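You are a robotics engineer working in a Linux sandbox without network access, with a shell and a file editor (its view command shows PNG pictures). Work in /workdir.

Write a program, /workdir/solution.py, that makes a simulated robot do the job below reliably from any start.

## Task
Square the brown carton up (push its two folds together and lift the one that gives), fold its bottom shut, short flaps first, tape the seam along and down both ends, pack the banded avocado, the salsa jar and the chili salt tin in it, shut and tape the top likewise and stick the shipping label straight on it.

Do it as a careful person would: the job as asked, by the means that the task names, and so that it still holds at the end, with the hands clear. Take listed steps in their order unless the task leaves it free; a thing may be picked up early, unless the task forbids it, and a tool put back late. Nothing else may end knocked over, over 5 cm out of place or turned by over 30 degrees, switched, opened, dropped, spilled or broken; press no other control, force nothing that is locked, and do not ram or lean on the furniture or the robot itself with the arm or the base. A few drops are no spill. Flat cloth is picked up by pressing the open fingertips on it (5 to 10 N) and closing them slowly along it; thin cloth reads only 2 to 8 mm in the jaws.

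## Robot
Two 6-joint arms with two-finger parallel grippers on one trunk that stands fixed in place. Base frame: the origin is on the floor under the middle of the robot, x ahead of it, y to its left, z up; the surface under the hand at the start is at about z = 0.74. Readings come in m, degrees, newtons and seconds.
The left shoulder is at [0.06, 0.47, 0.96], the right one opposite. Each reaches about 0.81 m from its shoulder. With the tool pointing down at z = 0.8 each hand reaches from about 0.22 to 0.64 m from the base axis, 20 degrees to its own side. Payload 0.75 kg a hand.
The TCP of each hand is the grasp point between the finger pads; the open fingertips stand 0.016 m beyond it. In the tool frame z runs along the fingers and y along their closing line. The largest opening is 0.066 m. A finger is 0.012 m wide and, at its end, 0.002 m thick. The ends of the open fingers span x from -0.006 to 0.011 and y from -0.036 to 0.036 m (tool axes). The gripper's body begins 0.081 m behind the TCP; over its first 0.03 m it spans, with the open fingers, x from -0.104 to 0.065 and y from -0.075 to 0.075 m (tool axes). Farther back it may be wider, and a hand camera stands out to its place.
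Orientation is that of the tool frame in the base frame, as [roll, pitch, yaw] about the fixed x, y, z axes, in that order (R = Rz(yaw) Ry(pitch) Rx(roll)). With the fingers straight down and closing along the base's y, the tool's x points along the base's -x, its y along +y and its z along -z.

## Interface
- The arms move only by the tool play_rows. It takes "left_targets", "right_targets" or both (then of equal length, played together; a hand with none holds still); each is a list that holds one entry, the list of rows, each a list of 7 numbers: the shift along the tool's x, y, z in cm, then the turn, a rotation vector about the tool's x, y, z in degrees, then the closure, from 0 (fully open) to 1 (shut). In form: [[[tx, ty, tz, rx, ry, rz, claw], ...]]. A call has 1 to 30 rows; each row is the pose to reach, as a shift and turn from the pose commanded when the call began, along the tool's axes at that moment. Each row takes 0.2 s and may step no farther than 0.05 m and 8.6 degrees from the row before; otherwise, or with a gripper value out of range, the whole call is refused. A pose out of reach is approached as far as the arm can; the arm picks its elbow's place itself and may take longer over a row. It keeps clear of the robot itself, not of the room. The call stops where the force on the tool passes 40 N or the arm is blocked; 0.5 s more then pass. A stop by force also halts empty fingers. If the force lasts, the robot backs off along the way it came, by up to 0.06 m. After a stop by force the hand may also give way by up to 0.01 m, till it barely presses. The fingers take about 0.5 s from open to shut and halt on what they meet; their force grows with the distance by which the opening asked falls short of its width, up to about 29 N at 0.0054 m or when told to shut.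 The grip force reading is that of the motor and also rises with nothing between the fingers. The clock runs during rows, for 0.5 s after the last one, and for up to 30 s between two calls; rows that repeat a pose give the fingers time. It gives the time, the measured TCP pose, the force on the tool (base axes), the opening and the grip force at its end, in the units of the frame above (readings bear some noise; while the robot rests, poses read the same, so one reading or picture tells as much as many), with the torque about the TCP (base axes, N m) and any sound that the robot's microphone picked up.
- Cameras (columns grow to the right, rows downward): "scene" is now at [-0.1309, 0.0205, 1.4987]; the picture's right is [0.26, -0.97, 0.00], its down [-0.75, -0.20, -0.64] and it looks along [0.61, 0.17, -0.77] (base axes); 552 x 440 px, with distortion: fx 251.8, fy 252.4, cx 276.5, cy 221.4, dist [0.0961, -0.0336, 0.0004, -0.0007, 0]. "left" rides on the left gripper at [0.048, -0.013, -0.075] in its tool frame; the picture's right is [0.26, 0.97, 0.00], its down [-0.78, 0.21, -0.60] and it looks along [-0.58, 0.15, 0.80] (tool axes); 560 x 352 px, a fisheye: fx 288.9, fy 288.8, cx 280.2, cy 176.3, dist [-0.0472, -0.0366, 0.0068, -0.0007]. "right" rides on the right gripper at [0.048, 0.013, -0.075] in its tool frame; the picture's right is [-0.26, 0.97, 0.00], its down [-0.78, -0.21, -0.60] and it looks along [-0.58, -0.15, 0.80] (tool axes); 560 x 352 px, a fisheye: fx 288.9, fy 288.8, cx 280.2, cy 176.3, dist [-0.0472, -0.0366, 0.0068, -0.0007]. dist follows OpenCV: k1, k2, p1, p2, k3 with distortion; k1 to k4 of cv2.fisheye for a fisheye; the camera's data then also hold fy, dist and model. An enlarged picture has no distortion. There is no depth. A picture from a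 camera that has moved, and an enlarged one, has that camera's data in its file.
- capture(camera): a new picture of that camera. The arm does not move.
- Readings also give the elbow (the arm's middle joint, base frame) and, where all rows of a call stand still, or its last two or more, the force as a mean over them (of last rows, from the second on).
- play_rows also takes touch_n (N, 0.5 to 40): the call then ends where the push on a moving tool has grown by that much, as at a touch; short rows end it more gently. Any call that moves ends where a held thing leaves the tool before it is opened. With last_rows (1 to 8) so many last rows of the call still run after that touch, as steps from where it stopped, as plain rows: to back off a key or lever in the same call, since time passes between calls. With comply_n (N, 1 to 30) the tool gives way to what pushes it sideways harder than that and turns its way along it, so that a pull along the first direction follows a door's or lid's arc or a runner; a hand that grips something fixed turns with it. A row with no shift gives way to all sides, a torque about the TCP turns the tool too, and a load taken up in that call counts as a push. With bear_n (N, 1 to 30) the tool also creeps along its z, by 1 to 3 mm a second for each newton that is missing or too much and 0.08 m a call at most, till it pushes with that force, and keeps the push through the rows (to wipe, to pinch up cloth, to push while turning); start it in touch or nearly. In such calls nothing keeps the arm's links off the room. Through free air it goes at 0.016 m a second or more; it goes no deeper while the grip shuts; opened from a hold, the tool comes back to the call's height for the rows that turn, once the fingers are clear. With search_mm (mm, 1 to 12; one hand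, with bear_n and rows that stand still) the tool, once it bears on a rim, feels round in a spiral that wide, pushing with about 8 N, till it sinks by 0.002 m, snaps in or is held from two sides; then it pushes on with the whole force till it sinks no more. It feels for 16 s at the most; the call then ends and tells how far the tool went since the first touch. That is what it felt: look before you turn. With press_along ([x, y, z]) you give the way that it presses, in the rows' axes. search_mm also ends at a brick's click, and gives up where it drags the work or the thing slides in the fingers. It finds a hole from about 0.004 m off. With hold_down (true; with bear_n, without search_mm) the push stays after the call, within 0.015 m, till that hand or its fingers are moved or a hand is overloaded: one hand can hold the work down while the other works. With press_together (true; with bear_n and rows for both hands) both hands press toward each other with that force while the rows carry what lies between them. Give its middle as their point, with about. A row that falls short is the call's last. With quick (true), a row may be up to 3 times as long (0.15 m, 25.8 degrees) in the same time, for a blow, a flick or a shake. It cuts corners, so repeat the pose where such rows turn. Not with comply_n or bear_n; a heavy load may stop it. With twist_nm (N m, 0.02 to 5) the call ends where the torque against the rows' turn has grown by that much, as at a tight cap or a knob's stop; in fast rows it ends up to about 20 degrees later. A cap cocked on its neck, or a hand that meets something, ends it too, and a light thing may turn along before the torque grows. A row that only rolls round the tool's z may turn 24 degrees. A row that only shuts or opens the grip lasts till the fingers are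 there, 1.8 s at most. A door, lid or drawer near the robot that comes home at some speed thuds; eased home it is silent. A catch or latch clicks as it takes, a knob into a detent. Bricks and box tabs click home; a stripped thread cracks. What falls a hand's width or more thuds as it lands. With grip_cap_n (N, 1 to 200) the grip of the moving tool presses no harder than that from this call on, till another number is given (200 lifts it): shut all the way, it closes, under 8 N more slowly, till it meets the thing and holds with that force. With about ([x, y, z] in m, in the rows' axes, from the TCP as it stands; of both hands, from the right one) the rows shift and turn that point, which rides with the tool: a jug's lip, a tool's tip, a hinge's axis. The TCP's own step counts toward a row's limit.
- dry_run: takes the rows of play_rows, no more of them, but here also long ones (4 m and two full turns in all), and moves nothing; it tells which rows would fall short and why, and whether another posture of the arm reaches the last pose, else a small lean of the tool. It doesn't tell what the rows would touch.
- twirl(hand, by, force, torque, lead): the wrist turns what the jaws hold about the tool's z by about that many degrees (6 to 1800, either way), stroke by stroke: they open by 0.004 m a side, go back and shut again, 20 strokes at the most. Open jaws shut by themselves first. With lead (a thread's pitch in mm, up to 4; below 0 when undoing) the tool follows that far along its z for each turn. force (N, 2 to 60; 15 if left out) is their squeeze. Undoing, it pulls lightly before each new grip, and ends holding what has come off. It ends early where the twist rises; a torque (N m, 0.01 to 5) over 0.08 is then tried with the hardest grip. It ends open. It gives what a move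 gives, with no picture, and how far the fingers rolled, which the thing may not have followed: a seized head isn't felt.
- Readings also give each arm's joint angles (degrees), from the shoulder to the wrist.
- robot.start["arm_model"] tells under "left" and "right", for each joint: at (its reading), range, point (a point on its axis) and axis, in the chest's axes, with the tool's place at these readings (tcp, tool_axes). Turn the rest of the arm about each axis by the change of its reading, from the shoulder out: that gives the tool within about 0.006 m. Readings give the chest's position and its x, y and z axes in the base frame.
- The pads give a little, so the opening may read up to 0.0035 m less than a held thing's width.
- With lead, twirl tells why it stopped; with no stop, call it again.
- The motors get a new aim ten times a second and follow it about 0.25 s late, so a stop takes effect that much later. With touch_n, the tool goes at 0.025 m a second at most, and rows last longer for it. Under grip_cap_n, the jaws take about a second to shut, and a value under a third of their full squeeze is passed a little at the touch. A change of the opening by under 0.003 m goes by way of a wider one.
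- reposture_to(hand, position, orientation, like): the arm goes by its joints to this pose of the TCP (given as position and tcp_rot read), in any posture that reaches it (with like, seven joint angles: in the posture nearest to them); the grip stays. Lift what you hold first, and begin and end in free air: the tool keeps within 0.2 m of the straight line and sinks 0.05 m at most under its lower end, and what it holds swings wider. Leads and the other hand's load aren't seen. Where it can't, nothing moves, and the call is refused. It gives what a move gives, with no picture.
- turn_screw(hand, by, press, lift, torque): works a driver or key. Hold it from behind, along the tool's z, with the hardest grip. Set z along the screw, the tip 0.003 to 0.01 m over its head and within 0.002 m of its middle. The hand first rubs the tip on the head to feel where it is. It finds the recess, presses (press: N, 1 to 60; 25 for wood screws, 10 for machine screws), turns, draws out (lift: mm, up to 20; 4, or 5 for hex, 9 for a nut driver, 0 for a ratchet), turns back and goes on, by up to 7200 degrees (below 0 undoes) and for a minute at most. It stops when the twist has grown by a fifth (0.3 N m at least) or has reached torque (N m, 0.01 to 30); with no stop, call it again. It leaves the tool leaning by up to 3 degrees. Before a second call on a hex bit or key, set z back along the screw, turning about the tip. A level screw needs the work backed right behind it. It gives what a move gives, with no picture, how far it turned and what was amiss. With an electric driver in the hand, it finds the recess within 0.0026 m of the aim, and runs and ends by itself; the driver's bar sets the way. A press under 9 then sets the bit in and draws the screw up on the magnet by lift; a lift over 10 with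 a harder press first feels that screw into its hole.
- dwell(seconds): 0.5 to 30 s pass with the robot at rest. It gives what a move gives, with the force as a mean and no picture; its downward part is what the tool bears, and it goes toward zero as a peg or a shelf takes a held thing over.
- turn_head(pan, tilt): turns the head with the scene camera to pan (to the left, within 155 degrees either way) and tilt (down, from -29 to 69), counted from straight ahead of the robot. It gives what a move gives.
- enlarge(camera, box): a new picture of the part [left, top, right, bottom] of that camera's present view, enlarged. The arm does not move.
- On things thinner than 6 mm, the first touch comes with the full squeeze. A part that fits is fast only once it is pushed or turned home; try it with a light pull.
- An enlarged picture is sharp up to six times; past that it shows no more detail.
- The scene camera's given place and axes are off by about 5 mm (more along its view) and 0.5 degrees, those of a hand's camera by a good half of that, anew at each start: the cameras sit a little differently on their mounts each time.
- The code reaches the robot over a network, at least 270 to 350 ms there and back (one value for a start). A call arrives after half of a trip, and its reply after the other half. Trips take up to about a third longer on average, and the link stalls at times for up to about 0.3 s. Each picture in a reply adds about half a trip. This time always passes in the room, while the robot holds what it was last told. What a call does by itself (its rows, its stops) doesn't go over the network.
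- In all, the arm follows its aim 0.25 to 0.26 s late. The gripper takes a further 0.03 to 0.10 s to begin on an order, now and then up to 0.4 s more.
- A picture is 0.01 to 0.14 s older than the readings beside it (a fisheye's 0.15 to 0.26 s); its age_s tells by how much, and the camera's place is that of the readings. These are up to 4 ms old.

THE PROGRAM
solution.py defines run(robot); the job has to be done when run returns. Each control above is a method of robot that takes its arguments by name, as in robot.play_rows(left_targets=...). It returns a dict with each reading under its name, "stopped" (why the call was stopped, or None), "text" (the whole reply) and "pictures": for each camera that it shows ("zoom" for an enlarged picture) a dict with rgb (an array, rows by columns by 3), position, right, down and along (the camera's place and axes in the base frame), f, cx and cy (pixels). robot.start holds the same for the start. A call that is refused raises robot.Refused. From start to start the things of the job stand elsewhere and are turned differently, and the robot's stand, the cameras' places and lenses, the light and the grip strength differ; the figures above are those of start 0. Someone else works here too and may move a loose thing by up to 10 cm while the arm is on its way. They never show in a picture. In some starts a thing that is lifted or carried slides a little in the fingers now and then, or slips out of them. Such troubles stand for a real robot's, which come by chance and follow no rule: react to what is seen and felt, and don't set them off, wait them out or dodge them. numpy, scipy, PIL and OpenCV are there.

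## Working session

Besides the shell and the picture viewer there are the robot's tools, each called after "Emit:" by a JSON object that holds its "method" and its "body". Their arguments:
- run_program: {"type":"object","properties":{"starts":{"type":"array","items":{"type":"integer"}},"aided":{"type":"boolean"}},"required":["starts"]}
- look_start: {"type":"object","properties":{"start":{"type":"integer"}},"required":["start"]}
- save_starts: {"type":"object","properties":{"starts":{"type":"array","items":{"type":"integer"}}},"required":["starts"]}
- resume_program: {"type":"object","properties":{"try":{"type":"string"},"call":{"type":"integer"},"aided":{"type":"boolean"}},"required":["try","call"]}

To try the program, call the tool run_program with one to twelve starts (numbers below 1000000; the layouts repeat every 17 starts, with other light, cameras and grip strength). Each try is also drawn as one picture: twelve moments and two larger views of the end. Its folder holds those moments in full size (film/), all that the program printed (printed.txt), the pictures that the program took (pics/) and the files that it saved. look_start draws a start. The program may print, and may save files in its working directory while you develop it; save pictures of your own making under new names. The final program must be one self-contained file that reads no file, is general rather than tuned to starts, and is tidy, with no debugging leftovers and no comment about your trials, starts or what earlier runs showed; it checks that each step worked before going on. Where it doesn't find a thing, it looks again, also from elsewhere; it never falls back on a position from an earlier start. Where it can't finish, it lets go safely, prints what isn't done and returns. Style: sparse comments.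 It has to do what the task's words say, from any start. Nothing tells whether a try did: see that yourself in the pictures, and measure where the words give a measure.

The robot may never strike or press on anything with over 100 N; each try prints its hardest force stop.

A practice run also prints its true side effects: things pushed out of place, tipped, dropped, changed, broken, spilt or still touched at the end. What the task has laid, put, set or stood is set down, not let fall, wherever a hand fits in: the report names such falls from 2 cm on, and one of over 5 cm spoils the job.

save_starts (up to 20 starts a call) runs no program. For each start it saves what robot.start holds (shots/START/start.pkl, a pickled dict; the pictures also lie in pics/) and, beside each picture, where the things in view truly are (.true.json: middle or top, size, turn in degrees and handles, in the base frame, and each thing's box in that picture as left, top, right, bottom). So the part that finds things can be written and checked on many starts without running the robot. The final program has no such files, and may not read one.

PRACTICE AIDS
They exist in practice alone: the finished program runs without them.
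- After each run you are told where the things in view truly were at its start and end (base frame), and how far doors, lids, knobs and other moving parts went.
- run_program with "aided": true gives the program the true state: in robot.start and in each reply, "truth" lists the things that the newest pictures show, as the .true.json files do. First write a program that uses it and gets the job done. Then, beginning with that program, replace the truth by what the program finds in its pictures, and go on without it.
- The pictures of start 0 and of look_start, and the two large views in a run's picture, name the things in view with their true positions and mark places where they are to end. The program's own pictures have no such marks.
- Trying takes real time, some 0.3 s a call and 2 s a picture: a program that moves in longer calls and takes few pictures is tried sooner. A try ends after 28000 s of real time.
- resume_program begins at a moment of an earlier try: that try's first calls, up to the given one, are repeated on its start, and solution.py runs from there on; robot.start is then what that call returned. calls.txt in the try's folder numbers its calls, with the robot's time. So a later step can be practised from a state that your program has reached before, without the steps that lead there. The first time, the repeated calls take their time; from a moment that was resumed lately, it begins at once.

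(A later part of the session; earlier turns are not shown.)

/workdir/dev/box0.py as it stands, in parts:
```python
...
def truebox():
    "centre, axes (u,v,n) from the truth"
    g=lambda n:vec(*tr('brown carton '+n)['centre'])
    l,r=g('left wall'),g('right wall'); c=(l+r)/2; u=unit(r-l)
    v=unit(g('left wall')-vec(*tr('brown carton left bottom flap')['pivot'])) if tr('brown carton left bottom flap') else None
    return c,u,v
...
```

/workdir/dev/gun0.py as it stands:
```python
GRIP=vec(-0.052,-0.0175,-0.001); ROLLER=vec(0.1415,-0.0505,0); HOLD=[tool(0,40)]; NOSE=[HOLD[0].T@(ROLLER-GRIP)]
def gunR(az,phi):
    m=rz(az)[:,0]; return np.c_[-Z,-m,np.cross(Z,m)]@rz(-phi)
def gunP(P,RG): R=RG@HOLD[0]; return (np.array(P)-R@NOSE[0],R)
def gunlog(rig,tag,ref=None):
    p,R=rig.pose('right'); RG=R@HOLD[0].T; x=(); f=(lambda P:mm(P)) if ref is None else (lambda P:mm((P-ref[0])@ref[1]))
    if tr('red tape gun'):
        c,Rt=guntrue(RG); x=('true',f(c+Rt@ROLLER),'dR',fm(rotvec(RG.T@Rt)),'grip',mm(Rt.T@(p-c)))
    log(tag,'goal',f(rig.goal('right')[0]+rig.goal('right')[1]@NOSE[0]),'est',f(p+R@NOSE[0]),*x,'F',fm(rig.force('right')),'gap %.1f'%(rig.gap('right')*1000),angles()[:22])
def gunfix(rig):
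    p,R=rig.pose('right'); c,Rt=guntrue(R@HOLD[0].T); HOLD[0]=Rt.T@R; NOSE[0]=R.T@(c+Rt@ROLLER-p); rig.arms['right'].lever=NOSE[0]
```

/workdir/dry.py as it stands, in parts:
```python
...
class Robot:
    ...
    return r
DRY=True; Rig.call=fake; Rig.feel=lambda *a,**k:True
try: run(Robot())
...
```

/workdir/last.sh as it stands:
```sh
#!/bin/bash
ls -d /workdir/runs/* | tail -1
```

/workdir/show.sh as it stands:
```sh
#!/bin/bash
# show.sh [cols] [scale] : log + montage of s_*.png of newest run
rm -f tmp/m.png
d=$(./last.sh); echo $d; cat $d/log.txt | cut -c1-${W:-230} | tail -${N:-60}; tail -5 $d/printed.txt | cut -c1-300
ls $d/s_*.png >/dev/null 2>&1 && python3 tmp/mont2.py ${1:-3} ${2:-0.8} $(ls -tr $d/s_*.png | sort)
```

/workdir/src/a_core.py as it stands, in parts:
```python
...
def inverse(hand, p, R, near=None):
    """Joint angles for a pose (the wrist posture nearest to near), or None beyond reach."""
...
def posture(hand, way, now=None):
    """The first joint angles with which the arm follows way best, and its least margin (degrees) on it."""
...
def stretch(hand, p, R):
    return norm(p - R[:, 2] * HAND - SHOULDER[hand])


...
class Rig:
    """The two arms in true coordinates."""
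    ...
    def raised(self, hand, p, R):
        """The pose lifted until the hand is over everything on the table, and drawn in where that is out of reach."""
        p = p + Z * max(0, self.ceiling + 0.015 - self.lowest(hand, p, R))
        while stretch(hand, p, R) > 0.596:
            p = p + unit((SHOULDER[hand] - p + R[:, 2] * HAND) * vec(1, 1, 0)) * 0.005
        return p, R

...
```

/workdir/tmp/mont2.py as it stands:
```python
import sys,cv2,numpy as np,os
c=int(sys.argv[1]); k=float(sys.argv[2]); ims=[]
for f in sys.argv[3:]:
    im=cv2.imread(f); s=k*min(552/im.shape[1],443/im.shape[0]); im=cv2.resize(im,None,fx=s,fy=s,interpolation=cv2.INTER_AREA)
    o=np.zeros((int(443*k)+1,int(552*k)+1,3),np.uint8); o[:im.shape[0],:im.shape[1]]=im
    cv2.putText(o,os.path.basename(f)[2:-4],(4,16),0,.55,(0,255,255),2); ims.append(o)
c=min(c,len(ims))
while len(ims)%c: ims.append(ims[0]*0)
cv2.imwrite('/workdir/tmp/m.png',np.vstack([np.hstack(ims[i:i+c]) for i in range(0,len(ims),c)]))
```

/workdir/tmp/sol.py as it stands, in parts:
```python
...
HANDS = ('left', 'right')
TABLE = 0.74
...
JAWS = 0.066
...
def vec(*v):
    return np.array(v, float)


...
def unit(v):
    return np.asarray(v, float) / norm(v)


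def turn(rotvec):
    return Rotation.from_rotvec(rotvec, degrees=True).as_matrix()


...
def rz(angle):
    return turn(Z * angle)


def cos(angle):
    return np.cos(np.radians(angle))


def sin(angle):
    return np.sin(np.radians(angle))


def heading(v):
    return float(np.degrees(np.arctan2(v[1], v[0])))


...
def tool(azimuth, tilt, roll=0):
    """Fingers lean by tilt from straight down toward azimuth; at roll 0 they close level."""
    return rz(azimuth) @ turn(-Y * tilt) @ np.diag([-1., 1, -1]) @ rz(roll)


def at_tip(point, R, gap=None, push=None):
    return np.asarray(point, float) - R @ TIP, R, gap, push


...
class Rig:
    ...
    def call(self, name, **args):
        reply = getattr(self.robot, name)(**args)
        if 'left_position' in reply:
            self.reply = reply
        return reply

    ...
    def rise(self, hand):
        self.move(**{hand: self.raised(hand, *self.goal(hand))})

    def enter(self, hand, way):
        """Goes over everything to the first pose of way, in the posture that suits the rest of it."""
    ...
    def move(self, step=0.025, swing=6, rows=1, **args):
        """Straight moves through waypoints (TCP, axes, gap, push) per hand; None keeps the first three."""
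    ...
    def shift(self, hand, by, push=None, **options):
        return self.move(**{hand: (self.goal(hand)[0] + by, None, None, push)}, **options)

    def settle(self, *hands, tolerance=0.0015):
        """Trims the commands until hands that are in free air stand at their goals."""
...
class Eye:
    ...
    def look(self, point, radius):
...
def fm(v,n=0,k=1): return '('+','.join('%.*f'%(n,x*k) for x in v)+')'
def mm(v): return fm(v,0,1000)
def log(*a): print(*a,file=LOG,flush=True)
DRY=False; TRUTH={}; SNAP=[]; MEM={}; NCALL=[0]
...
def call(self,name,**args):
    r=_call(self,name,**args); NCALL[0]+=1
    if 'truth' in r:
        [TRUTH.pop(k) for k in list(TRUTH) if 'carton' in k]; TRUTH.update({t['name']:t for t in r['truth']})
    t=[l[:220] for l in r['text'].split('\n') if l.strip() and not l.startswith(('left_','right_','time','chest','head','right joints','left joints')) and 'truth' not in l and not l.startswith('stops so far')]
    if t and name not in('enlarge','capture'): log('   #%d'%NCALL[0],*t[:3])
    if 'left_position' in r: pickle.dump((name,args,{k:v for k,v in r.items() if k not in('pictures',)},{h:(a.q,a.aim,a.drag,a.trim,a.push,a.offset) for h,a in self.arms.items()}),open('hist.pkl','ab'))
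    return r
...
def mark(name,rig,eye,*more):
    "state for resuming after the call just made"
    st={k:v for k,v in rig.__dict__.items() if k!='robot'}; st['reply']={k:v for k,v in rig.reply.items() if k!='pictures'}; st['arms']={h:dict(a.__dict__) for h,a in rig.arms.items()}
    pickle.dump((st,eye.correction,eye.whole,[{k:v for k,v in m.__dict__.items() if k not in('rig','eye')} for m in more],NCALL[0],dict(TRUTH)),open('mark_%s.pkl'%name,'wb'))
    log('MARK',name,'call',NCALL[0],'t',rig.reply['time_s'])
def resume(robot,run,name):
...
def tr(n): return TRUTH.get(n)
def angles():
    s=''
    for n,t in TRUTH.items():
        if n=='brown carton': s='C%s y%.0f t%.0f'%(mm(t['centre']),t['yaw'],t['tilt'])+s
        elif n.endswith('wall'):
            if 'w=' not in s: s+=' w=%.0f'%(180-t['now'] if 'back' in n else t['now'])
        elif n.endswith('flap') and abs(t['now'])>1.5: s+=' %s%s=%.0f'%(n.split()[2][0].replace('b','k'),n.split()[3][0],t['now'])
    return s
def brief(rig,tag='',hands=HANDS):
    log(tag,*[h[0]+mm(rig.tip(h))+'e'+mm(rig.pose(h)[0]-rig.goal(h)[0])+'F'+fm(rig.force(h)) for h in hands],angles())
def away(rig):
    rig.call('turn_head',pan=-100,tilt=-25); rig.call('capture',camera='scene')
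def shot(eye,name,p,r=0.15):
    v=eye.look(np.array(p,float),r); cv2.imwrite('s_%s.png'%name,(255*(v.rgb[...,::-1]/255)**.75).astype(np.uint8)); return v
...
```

```bash
cd /workdir; cat > src/f_flaps.py <<'EOF'

# ---------------------------------------------------------------- the standing carton's flaps

LENGTH, WIDTH, WALL, FLAP, CARD = 0.2, 0.14, 0.102, 0.07, 0.0035
SHORT_DROP = 0.004
UNDERSIDE = vec(0.012, 0, -0.004)


class Carton:
    """Middle of the rim; u runs along the seam away from the robot, n across it to the left."""

    def __init__(self, centre, yaw, skew=0):
        self.centre, self.yaw, self.skew = centre, yaw, skew
        self.u, self.n = rz(yaw)[:, 0], rz(yaw)[:, 1]

    def at(self, along, across=0, up=0):
        return self.centre + self.u * along + self.n * across + Z * up

    def hinge(self, name):
        """Middle of a flap's hinge and the level direction in which the flap folds."""
        if name in ('near', 'far'):
            side = 1 if name == 'far' else -1
            return self.at(side * LENGTH / 2, 0, -SHORT_DROP), rz(self.skew) @ self.u * -side
        side = 1 if name == 'left' else -1
        return self.at(0, side * WIDTH / 2), self.n * -side

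    def on_flap(self, name, angle, radius, off=0):
        """A point over the outer face of a flap that is folded in by angle, and that face's normal."""
        hinge, inward = self.hinge(name)
        normal = Z * sin(angle) - inward * cos(angle)
        return hinge + (inward * sin(angle) + Z * cos(angle)) * radius + normal * (CARD + off), normal


def short_flap_pose(carton, hand, angle, off=0, force=0):
    name = 'near' if hand == 'left' else 'far'
    point, normal = carton.on_flap(name, angle, 0.045, off + 0.003)
    swerve, tilt = np.transpose([(-10, 55), (-20, 38)] if hand == 'left' else [(-20, 38), (-10, 25)])
    ease = np.clip(angle / 115, 0, 1)
    R = tool(heading(carton.hinge(name)[1]) + np.interp(ease, (0, 1), swerve), np.interp(ease, (0, 1), tilt), -60)
    return at_tip(point, R, 0, -normal * force)


def fold_short_flaps(rig, carton):
    """Both hands bend the short flaps far in, each taking the other's push."""
    for h in HANDS:
        rig.enter(h, [short_flap_pose(carton, h, -8, 0.015)] + [short_flap_pose(carton, h, a) for a in (0, 60, 130)])
    rig.move(**{h: [short_flap_pose(carton, h, a, 0, min(5, a / 10)) for a in range(0, 136, 15)] for h in HANDS},
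             step=0.008)
    rig.call('dwell', seconds=8)
    rig.move(**{h: [short_flap_pose(carton, h, a, 0.004) for a in range(120, 44, -25)] for h in HANDS}, step=0.01)
    for h in HANDS:
        rig.rise(h)


def edge_pose(carton, hand, angle, over=0, force=0):
    """The finger's underside lies on a long flap's edge and pins the carton down while it drags the flap in."""
    point = carton.on_flap(hand, angle, FLAP)[0] + Z * over
    along, swerve = (-0.04, 25) if hand == 'left' else (0, 0)
    R = tool(heading(carton.hinge(hand)[1]) + swerve, np.interp(angle, (60, 90), (62, 57)))
    contact = UNDERSIDE + Z * np.interp(angle, (55, 90), (0, 0.026))
    return point + carton.u * along - R @ contact, R, 0, -Z * force


def fold_long_flap(rig, carton, hand, to):
    rig.enter(hand, [edge_pose(carton, hand, 0, 0.02)] + [edge_pose(carton, hand, a) for a in (0, 45, 90)])
    rig.settle(hand)
    rig.move(**{hand: [edge_pose(carton, hand, a, 0, 6) for a in np.linspace(0, to, 7)]}, step=0.007)


def leave_long_flap(rig, carton, hand):
    rig.move(**{hand: [edge_pose(carton, hand, a, 0.004) for a in (75, 60, 45)] + [edge_pose(carton, hand, 40, 0.02)]},
             step=0.008)
    rig.rise(hand)


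def fold_first_long_flap(rig, carton):
    """The right hand keeps the short flaps down, or the long one would jam on their edges."""
    R = tool(carton.yaw + 90, 3, 180)
    rig.enter('right', [at_tip(carton.at(0, -0.03, 0.045), R, JAWS), at_tip(carton.at(0, -0.03, -0.012), R)])
    rig.settle('right')
    rig.move(right=[at_tip(carton.at(0, -0.03, 0.012), R),
                    at_tip(carton.at(0, -0.03, -0.012), R, 0.06, -Z * 3)], step=0.008)
    fold_long_flap(rig, carton, 'left', 65)
    rig.rise('right')
    rig.move(left=[edge_pose(carton, 'left', a, 0, 8) for a in (78, 90)], step=0.007)
    leave_long_flap(rig, carton, 'left')


def hold_flaps_shut(rig, carton):
    R = tool(carton.yaw - 20, 45)
    rig.enter('left', [at_tip(carton.at(-0.06, 0, 0.065), R, JAWS), at_tip(carton.at(-0.06), R)])
    rig.settle('left')
    rig.move(left=at_tip(carton.at(-0.06, 0, 0.007), R, JAWS, -Z * 15), step=0.006)
EOF
cat > dev/aid.py <<'EOF'
WORK=vec(.41,-.17,0)
def stood(eye,c=WORK):
    eye.look(vec(c[0],c[1],.87),.3); g=lambda n:vec(*tr('brown carton '+n)['centre'])
    l,r=g('left wall'),g('right wall'); c=(l+r)/2; u=unit((r-l)*vec(1,1,0)); s=1 if u@rz(-30)[:,0]>0 else -1; u=u*s
    up=c[2]>.83; w=tr('brown carton left wall')['now']; c[2]+=.051
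    k=Carton(c,heading(u),(90-w)*(-1 if up else 1)); log('   carton',mm(c),'yaw %.1f skew %.1f'%(k.yaw,k.skew),angles()); return k
EOF
cat > dev/t.py <<'EOF'
def run(robot):
    rig,eye,_=resume(robot,'032_start0','sq'); eye.look(vec(.36,-.12,.8),.3)
    C=tr('brown carton'); yaw=C['yaw']; u,v=rz(yaw)[:,0],rz(yaw)[:,1]
    c=truebox()[0]; hinge=vec(*tr('brown carton back bottom flap')['pivot']); way=[]; roll=-90
    for a in(0,15,30,45,60,75,90):
        M=turn(-u*a); t=np.interp(a,(0,90),(66,0)); R=tool(yaw+90,t,roll); k=min(1,a/30); W=rz((-30-yaw)*max(0,a-30)/60)
        cc=c*(1-k)+k*WORK; cc[2]=TABLE+.121*sin(a)+.0735*cos(a)+k*.02
        way.append(at_tip(cc+W@(M@(hinge-c)-R[:,2]*.025),W@R)[:2])
    pre=(way[0][0]-v*.06-Z*.004,way[0][1])
    rig.shift('right',Z*.05); rig.enter('right',[(pre[0]+Z*.06,pre[1]),pre]+way)
    rig.move(right=(*pre,JAWS)); rig.move(right=(way[0][0]-Z*.004,))
    rig.move(right=(*way[0],0),rows=5); rig.move(right=(),rows=2)
    rig.move(right=way[1:]); rig.move(right=(way[-1][0]-Z*.015,),step=.004); brief(rig,'down')
    rig.move(right=(None,None,.03),rows=4); rig.ceiling=.995; rig.rise('right')
    k=stood(eye); log(tr('brown carton right bottom flap')); mark('up',rig,eye)
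    if DRY: k=Carton(WORK+Z*.912,-30); globals()['stood']=lambda e:k
    fold_short_flaps(rig,k); k=stood(eye); mark('short',rig,eye)
    fold_first_long_flap(rig,k); k=stood(eye)
    fold_long_flap(rig,k,'right',90); leave_long_flap(rig,k,'right'); k=stood(eye); mark('long',rig,eye)
    hold_flaps_shut(rig,k); shot(eye,'a',k.centre,.2); k=stood(eye); brief(rig,'hold'); mark('held',rig,eye)
    away(rig)
EOF
cat > mk.sh <<'EOF'
#!/bin/bash
cd /workdir; cat src/[a-z]_*.py src/dev.py dev/gun0.py dev/box0.py dev/aid.py > tmp/sol.py; cat tmp/sol.py ${1:-dev/t.py} > solution.py; python3 -m py_compile solution.py && python3 dry.py $2
EOF
./mk.sh
```

```text
calls 113Traceback (most recent call last):
  File "/workdir/dry.py", line 24, in <module>
    try: run(Robot())
         ~~~^^^^^^^^^
  File "/workdir/solution.py", line 780, in run
    fold_short_flaps(rig,k); k=stood(eye); mark('short',rig,eye)
    ~~~~~~~~~~~~~~~~^^^^^^^
  File "/workdir/solution.py", line 603, in fold_short_flaps
    rig.enter(h, [short_flap_pose(carton, h, -8, 0.015)] + [short_flap_pose(carton, h, a) for a in (0, 60, 130)])
    ~~~~~~~~~^^^^^^^^^^^^^^^^^^^^^^^^^^^^^^^^^^^^^^^^^^^^^^^^^^^^^^^^^^^^^^^^^^^^^^^^^^^^^^^^^^^^^^^^^^^^^^^^^^^^
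  File "/workdir/solution.py", line 318, in enter
    raise Failed(f'the {hand} hand cannot work at {np.round(way[0][0], 2)}')
Failed: the right hand cannot work at [ 0.52 -0.24  0.96]
```

```bash
cd /workdir; python3 - <<'EOF'
s=open('dry.py').read()
s=s.replace("DRY=True;","""_enter=Rig.enter
def enter(self,h,way):
    W=[self.raised(h,*way[0][:2])]+way; q,m=posture(h,W,self.arms[h].q); st=max(stretch(h,*w[:2]) for w in way)
    log('!!' if m<8 or st>.59 else '  ','enter',h,'margin %.0f stretch %.3f'%(m,st),'q',fm(q) if q is not None else None)
    if m<8:
        for w in W: q=inverse(h,*w[:2],q); log('!!     %.3f'%stretch(h,*w[:2]),fm(q) if q is not None else None)
    return _enter(self,h,way)
Rig.enter=enter
DRY=True;""")
s=s.replace("try: run(Robot())","try: run(Robot())\nexcept Failed as e: print('FAILED',e)")
open('dry.py','w').write(s)
EOF
./mk.sh
```

```text
FAILED the right hand cannot work at [ 0.52 -0.24  0.96]
!! enter right margin -11 stretch 0.581 q (14,44,33,-142,-116,17)
 !!     0.595 (14,44,33,-142,-116,17)
 !!     0.581 (14,46,44,-145,-105,9)
 !!     0.568 (15,42,52,-145,-102,8)
 !!     0.542 (21,35,64,-152,-94,5)
 !!     0.528 (24,37,70,-158,-85,-0)
 calls 113
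```

```bash
cd /workdir; python3 - <<'EOF'
s=open('src/f_flaps.py').read()
a=s.index("    swerve, tilt = np.transpose"); b=s.index("    return at_tip(point, R, 0, -normal * force)")
s=s[:a]+'''    first, last = ((-10, 55, -60), (-20, 38, -60)) if hand == 'left' else ((-25, 33, 30), (10, 25, 60))
    swerve, tilt, roll = first + np.subtract(last, first) * np.clip(angle / 115, 0, 1)
    R = tool(heading(carton.hinge(name)[1]) + swerve, tilt, roll)
'''+s[b:]
open('src/f_flaps.py','w').write(s)
EOF
./mk.sh dev/t.py v | grep -v carton
```

```text
   enter right margin 32 stretch 0.571 q (95,10,124,-69,77,42)
 down l(350,170,955)e(-14,-5,4)F(2,-1,-2) r(453,-113,942)e(0,-0,0)F(4,1,-3) C(360,-125,742) y-89 t0 w=83
 MARK up call 109 t 146.9
    enter left margin 24 stretch 0.558 q (77,24,75,-47,42,122)
    enter right margin 14 stretch 0.574 q (15,44,33,33,112,-70)
 MARK short call 121 t 146.9
    enter right margin 17 stretch 0.470 q (39,12,81,1,84,158)
    enter left margin 23 stretch 0.562 q (47,39,55,-123,-51,108)
    enter right margin 41 stretch 0.310 q (22,-15,132,-101,-34,83)
 MARK long call 141 t 146.9
    enter left margin 28 stretch 0.562 q (68,39,49,-16,50,24)
 hold l(358,-140,919)e(0,-0,-0)F(2,-1,-2) r(407,-175,1026)e(0,0,0)F(4,1,-3) C(360,-125,742) y-89 t0 w=83
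 MARK held call 146 t 146.9
 calls 148
```

Emit:
{"method": "resume_program", "body": {"try": "032_start0", "call": 95, "aided": true}}

```text
start 0: the program crashed; ended at 278 s after 53 calls; force stops 0; side effects: none; picture: runs/050_start0/film.png
truly, at the start (base frame, m): brown carton middle [0.363, -0.065, 0.742], turned -89.0 degrees; banded avocado middle [0.316, 0.183, 0.772], turned -86.0 degrees; brown carton inside top [0.318, -0.066, 0.813], turned -89.0 degrees; salsa jar middle [0.383, 0.24, 0.778], turned -86.0 degrees; chili salt tin middle [0.388, 0.15, 0.761], turned -86.0 degrees; shipping label middle [0.534, 0.18, 0.815], turned -113.0 degrees; brown carton left wall middle [0.362, -0.035, 0.748], turned to 2.0 degrees (shut 90.0, open 0.0); brown carton left bottom flap middle [0.279, -0.037, 0.748], turned to 0.0 degrees (shut 90.0, open 0.0); brown carton front bottom flap middle [0.276, -0.067, 0.742], turned to 0.0 degrees (shut 90.0, open 0.0); brown carton left top flap middle [0.444, -0.033, 0.748], turned to 0.0 degrees (shut 90.0, open 0.0); brown carton front top flap middle [0.449, -0.063, 0.742], turned to 0.0 degrees (shut 90.0, open 0.0); brown carton back wall middle [0.366, -0.205, 0.751], turned to 178.0 degrees (shut 90.0, open 0.0); brown carton back bottom flap middle [0.279, -0.207, 0.751], turned to 0.0 degrees (shut 90.0, open 0.0); brown carton back top flap middle [0.452, -0.203, 0.751], turned to 0.0 degrees (shut 90.0, open 0.0); goods tray middle [0.352, 0.193, 0.746], turned -86.0 degrees; label feeder middle [0.558, 0.17, 0.777], turned -113.0 degrees
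truly, at the end (base frame, m): brown carton middle [0.468, -0.213, 0.861], turned 35.0 degrees; banded avocado middle [0.316, 0.183, 0.772], turned -86.0 degrees; brown carton inside top [0.427, -0.154, 0.906], turned 35.0 degrees; salsa jar middle [0.383, 0.24, 0.778], turned -86.0 degrees; chili salt tin middle [0.388, 0.15, 0.761], turned -86.0 degrees; shipping label middle [0.534, 0.18, 0.815], turned -113.0 degrees; brown carton back bottom flap middle [0.399, -0.1, 0.946], turned to 19.6 degrees (shut 90.0, open 0.0); brown carton front bottom flap middle [0.454, -0.193, 0.938], turned to 43.3 degrees (shut 90.0, open 0.0); brown carton right bottom flap middle [0.515, -0.093, 0.944], turned to -1.9 degrees (shut 90.0, open 0.0); brown carton left bottom flap middle [0.346, -0.21, 0.944], turned to -1.5 degrees (shut 90.0, open 0.0); brown carton back wall middle [0.392, -0.091, 0.861], turned to 93.1 degrees (shut 90.0, open 0.0); brown carton right wall middle [0.514, -0.094, 0.861], turned to 86.9 degrees (shut 90.0, open 0.0); brown carton left wall middle [0.347, -0.21, 0.861], turned to 86.9 degrees (shut 90.0, open 0.0); brown carton front top flap middle [0.468, -0.212, 0.775], turned to 1.8 degrees (shut 90.0, open 0.0); brown carton back top flap middle [0.393, -0.091, 0.775], turned to 1.2 degrees (shut 90.0, open 0.0); brown carton left top flap middle [0.346, -0.21, 0.779], turned to -1.4 degrees (shut 90.0, open 0.0)
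truly, parts that move: brown carton left wall turns from 90 (shut) to 0 (open) degrees: 2 at the start, 2 to 87.1 on the way, 86.9 at the end; brown carton left bottom flap turns from 90 (shut) to 0 (open) degrees: 0 at the start, -1.5 to 2 on the way, -1.5 at the end; brown carton front bottom flap turns from 90 (shut) to 0 (open) degrees: 0 at the start, -0.4 to 86.5 on the way, 43.3 at the end; brown carton left top flap turns from 90 (shut) to 0 (open) degrees: 0 at the start, -2.9 to 0 on the way, -1.4 at the end; brown carton front top flap turns from 90 (shut) to 0 (open) degrees: 0 at the start, 0 to 13.7 on the way, 1.8 at the end; brown carton back wall turns from 90 (shut) to 0 (open) degrees: 178 at the start, 92.9 to 178 on the way, 93.1 at the end; brown carton back bottom flap turns from 90 (shut) to 0 (open) degrees: 0 at the start, -15.1 to 39.4 on the way, 19.6 at the end; brown carton back top flap turns from 90 (shut) to 0 (open) degrees: 0 at the start, -6.7 to 1.4 on the way, 1.2 at the end
Traceback (most recent call last):
  File "solution.py", line 783, in run
    hold_flaps_shut(rig,k); shot(eye,'a',k.centre,.2); k=stood(eye); brief(rig,'hold'); mark('held',rig,eye)
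    ~~~~~~~~~~~~~~~^^^^^^^
  File "solution.py", line 648, in hold_flaps_shut
    rig.enter('left', [at_tip(carton.at(-0.06, 0, 0.065), R, JAWS), at_tip(carton.at(-0.06), R)])
    ~~~~~~~~~^^^^^^^^^^^^^^^^^^^^^^^^^^^^^^^^^^^^^^^^^^^^^^^^^^^^^^^^^^^^^^^^^^^^^^^^^^^^^^^^^^^^
  File "solution.py", line 318, in enter
    raise Failed(f'the {hand} hand cannot work at {np.round(way[0][0], 2)}')
<run_path>.Failed: the left hand cannot work at [ 0.37 -0.19  0.99]
```

```bash
cd /workdir; ./show.sh 3 0.8
```

```text
/workdir/runs/050_start0
down l(349,170,956)e(-14,-5,5)F(2,-0,-1) r(454,-110,949)e(1,3,7)F(10,10,9) C(354,-213,861) y-29 t90 w=74
   carton (404,-162,912) yaw -29.7 skew -16.3 C(354,-213,861) y-29 t90 w=74
{'name': 'brown carton right bottom flap', 'centre': [0.493, -0.213, 0.944], 'handles': [[0.477, -0.228, 0.971]], 'moves': 'turns', 'axis': [-0.71, -0.7, 0.0], 'pivot': [0.493, -0.213, 0.908], 'now': 0.0, 'shut_open': [90.0, 0.0]}
MARK up call 109 t 175.3
   carton (426,-122,912) yaw 36.0 skew -32.7 C(432,-193,861) y37 t90 kb=-2 w=57
MARK short call 122 t 217.9
   carton (433,-132,912) yaw 35.4 skew -14.6 C(459,-199,861) y36 t90 kb=20 rb=-2 w=75 ft=2
   carton (430,-152,912) yaw 34.8 skew -3.1 C(468,-213,861) y35 t90 kb=20 fb=43 rb=-2 w=87 ft=2
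MARK long call 148 t 277.1
    rig.enter('left', [at_tip(carton.at(-0.06, 0, 0.065), R, JAWS), at_tip(carton.at(-0.06), R)])
    ~~~~~~~~~^^^^^^^^^^^^^^^^^^^^^^^^^^^^^^^^^^^^^^^^^^^^^^^^^^^^^^^^^^^^^^^^^^^^^^^^^^^^^^^^^^^^
  File "solution.py", line 318, in enter
    raise Failed(f'the {hand} hand cannot work at {np.round(way[0][0], 2)}')
<run_path>.Failed: the left hand cannot work at [ 0.37 -0.19  0.99]
```

```bash
cd /workdir; cat > dev/t.py <<'EOF'
def run(robot):
    rig,eye,_=resume(robot,'050_start0','up'); carton=stood(eye)
    for h in HANDS:
        rig.enter(h, [short_flap_pose(carton, h, -8, 0.015)] + [short_flap_pose(carton, h, a) for a in (0, 60, 130)]); brief(rig,h)
    shot(eye,'0',carton.centre,.2)
    for a in range(0, 61, 15):
        rig.move(**{h: short_flap_pose(carton, h, a, 0, min(5, a / 10)) for h in HANDS},step=0.008)
        if a in(15,45): shot(eye,'a%d'%a,carton.centre,.2)
        brief(rig,a)
    away(rig)
EOF
./mk.sh
```

```text
calls 127
```

Emit:
{"method": "resume_program", "body": {"try": "050_start0", "call": 109, "aided": true}}

```text
start 0: the program ran to its end; ended at 210 s after 18 calls; force stops 0; side effects: gk carton left bottom is still touched; gk carton right bottom is still touched; gk carton front bottom is still touched; picture: runs/051_start0/film.png
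truly, at the start (base frame, m): brown carton middle [0.363, -0.065, 0.742], turned -89.0 degrees; banded avocado middle [0.316, 0.183, 0.772], turned -86.0 degrees; brown carton inside top [0.318, -0.066, 0.813], turned -89.0 degrees; salsa jar middle [0.383, 0.24, 0.778], turned -86.0 degrees; chili salt tin middle [0.388, 0.15, 0.761], turned -86.0 degrees; shipping label middle [0.534, 0.18, 0.815], turned -113.0 degrees; brown carton left wall middle [0.362, -0.035, 0.748], turned to 2.0 degrees (shut 90.0, open 0.0); brown carton left bottom flap middle [0.279, -0.037, 0.748], turned to 0.0 degrees (shut 90.0, open 0.0); brown carton front bottom flap middle [0.276, -0.067, 0.742], turned to 0.0 degrees (shut 90.0, open 0.0); brown carton left top flap middle [0.444, -0.033, 0.748], turned to 0.0 degrees (shut 90.0, open 0.0); brown carton front top flap middle [0.449, -0.063, 0.742], turned to 0.0 degrees (shut 90.0, open 0.0); brown carton back wall middle [0.366, -0.205, 0.751], turned to 178.0 degrees (shut 90.0, open 0.0); brown carton back bottom flap middle [0.279, -0.207, 0.751], turned to 0.0 degrees (shut 90.0, open 0.0); brown carton back top flap middle [0.452, -0.203, 0.751], turned to 0.0 degrees (shut 90.0, open 0.0); goods tray middle [0.352, 0.193, 0.746], turned -86.0 degrees; label feeder middle [0.558, 0.17, 0.777], turned -113.0 degrees
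truly, at the end (base frame, m): brown carton middle [0.365, -0.186, 0.861], turned 4.0 degrees; banded avocado middle [0.316, 0.183, 0.772], turned -86.0 degrees; brown carton inside top [0.36, -0.114, 0.906], turned 4.0 degrees; salsa jar middle [0.383, 0.24, 0.778], turned -86.0 degrees; chili salt tin middle [0.388, 0.15, 0.761], turned -86.0 degrees; shipping label middle [0.534, 0.18, 0.815], turned -113.0 degrees; brown carton left bottom flap middle [0.323, -0.152, 0.944], turned to 3.2 degrees (shut 90.0, open 0.0); brown carton front bottom flap middle [0.365, -0.187, 0.948], turned to -1.3 degrees (shut 90.0, open 0.0); brown carton right bottom flap middle [0.523, -0.138, 0.944], turned to 1.6 degrees (shut 90.0, open 0.0); brown carton back bottom flap middle [0.48, -0.102, 0.948], turned to -1.8 degrees (shut 90.0, open 0.0); brown carton left wall middle [0.322, -0.15, 0.861], turned to 30.0 degrees (shut 90.0, open 0.0); brown carton right wall middle [0.523, -0.139, 0.861], turned to 30.0 degrees (shut 90.0, open 0.0); brown carton back wall middle [0.48, -0.103, 0.861], turned to 150.0 degrees (shut 90.0, open 0.0); brown carton left top flap middle [0.322, -0.15, 0.779], turned to 0.0 degrees (shut 90.0, open 0.0); brown carton right top flap middle [0.523, -0.139, 0.779], turned to 0.0 degrees (shut 90.0, open 0.0); brown carton front top flap middle [0.365, -0.186, 0.775], turned to -0.3 degrees (shut 90.0, open 0.0)
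truly, parts that move: brown carton left wall turns from 90 (shut) to 0 (open) degrees: 2 at the start, 2 to 82.9 on the way, 30 at the end; brown carton left bottom flap turns from 90 (shut) to 0 (open) degrees: 0 at the start, 0 to 7.9 on the way, 3.2 at the end; brown carton front bottom flap turns from 90 (shut) to 0 (open) degrees: 0 at the start, -2.6 to 0.1 on the way, -1.3 at the end; brown carton left top flap turns from 90 (shut) to 0 (open) degrees: 0 at the start, 0 to 0 on the way, 0 at the end; brown carton front top flap turns from 90 (shut) to 0 (open) degrees: 0 at the start, -0.3 to 1.3 on the way, -0.3 at the end; brown carton back wall turns from 90 (shut) to 0 (open) degrees: 178 at the start, 97.1 to 178 on the way, 150 at the end; brown carton back bottom flap turns from 90 (shut) to 0 (open) degrees: 0 at the start, -15.1 to 0 on the way, -1.8 at the end; brown carton back top flap turns from 90 (shut) to 0 (open) degrees: 0 at the start, 0 to 0.6 on the way, 0.6 at the end
```

```bash
cd /workdir; ./show.sh 3 0.8
```

```text
/workdir/runs/051_start0
   carton (404,-162,912) yaw -29.7 skew -16.3 C(354,-213,861) y-29 t90 w=74
left l(296,-93,960)e(-3,-0,10)F(-0,-2,3) r(454,-111,1011)e(1,2,1)F(2,2,2) C(354,-213,861) y-29 t90 w=74
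right l(296,-93,958)e(-3,0,8)F(-1,1,3) r(510,-231,953)e(-1,1,4)F(2,1,3) C(354,-213,861) y-29 t90 w=74
0 l(312,-109,965)e(-1,-0,12)F(-3,10,-0) r(496,-215,953)e(0,2,0)F(15,3,1) C(352,-211,861) y-28 t90 w=74
15 l(315,-120,965)e(-6,-3,12)F(-5,10,1) r(489,-208,955)e(1,-0,2)F(-8,-6,0) C(361,-210,861) y-20 t90 lb=7 rb=6 w=71
30 l(323,-128,964)e(-6,-3,14)F(-5,10,1) r(478,-195,952)e(-1,5,1)F(-11,-5,-3) C(372,-189,861) y-4 t90 lb=8 rb=6 fb=-3 w=53 kb=-2
45 l(332,-134,955)e(-5,-2,10)F(-7,13,1) r(471,-188,946)e(-1,5,1)F(-9,-5,-1) C(369,-185,861) y0 t90 lb=5 fb=-2 kb=-2 w=38
60 l(338,-139,941)e(-5,-1,5)F(-7,13,0) r(466,-183,936)e(-0,3,-0)F(-8,-6,0) C(365,-186,861) y4 t90 lb=3 rb=2 kb=-2 w=30
```

View /workdir/tmp/m.png

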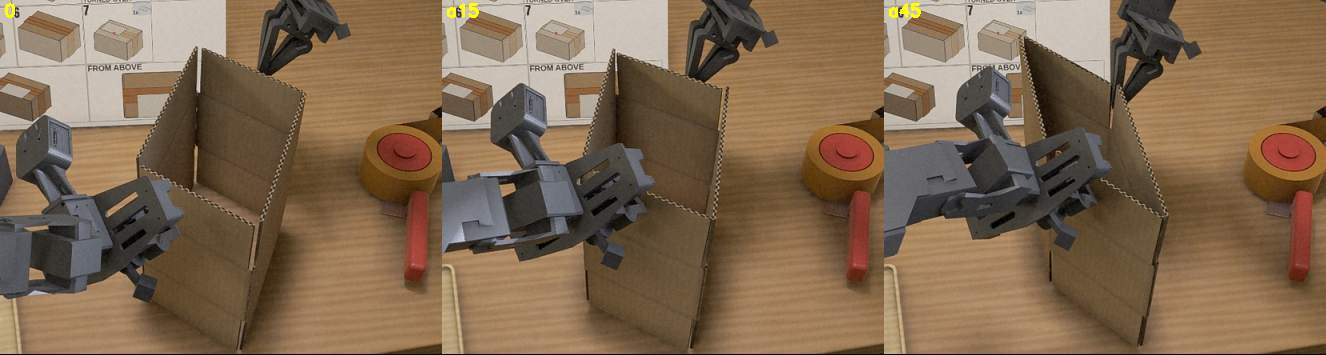

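```bash
cd /workdir; ls; ls src dev; cat mk.sh; cat show.sh; wc -l src/* dev/*
```

```text
__pycache__
dev
dry.py
last.sh
mk.sh
pics
runs
shots
show.sh
solution.py
src
start0
tmp
dev:
aid.py
box0.py
gun0.py
lib0.py
p1.py
p2.py
p3.py
t.py

src:
a_core.py
b_camera.py
c_calib.py
dev.py
f_flaps.py
#!/bin/bash
cd /workdir; cat src/[a-z]_*.py src/dev.py dev/gun0.py dev/box0.py dev/aid.py > tmp/sol.py; cat tmp/sol.py ${1:-dev/t.py} > solution.py; python3 -m py_compile solution.py && python3 dry.py $2
#!/bin/bash
# show.sh [cols] [scale] : log + montage of s_*.png of newest run
rm -f tmp/m.png
d=$(./last.sh); echo $d; cat $d/log.txt | cut -c1-${W:-230} | tail -${N:-60}; tail -5 $d/printed.txt | cut -c1-300
ls $d/s_*.png >/dev/null 2>&1 && python3 tmp/mont2.py ${1:-3} ${2:-0.8} $(ls -tr $d/s_*.png | sort)
  397 src/a_core.py
   59 src/b_camera.py
  101 src/c_calib.py
   60 src/dev.py
   93 src/f_flaps.py
    6 dev/aid.py
   36 dev/box0.py
   11 dev/gun0.py
  208 dev/lib0.py
   13 dev/p1.py
   23 dev/p2.py
   18 dev/p3.py
   10 dev/t.py
 1035 total
```

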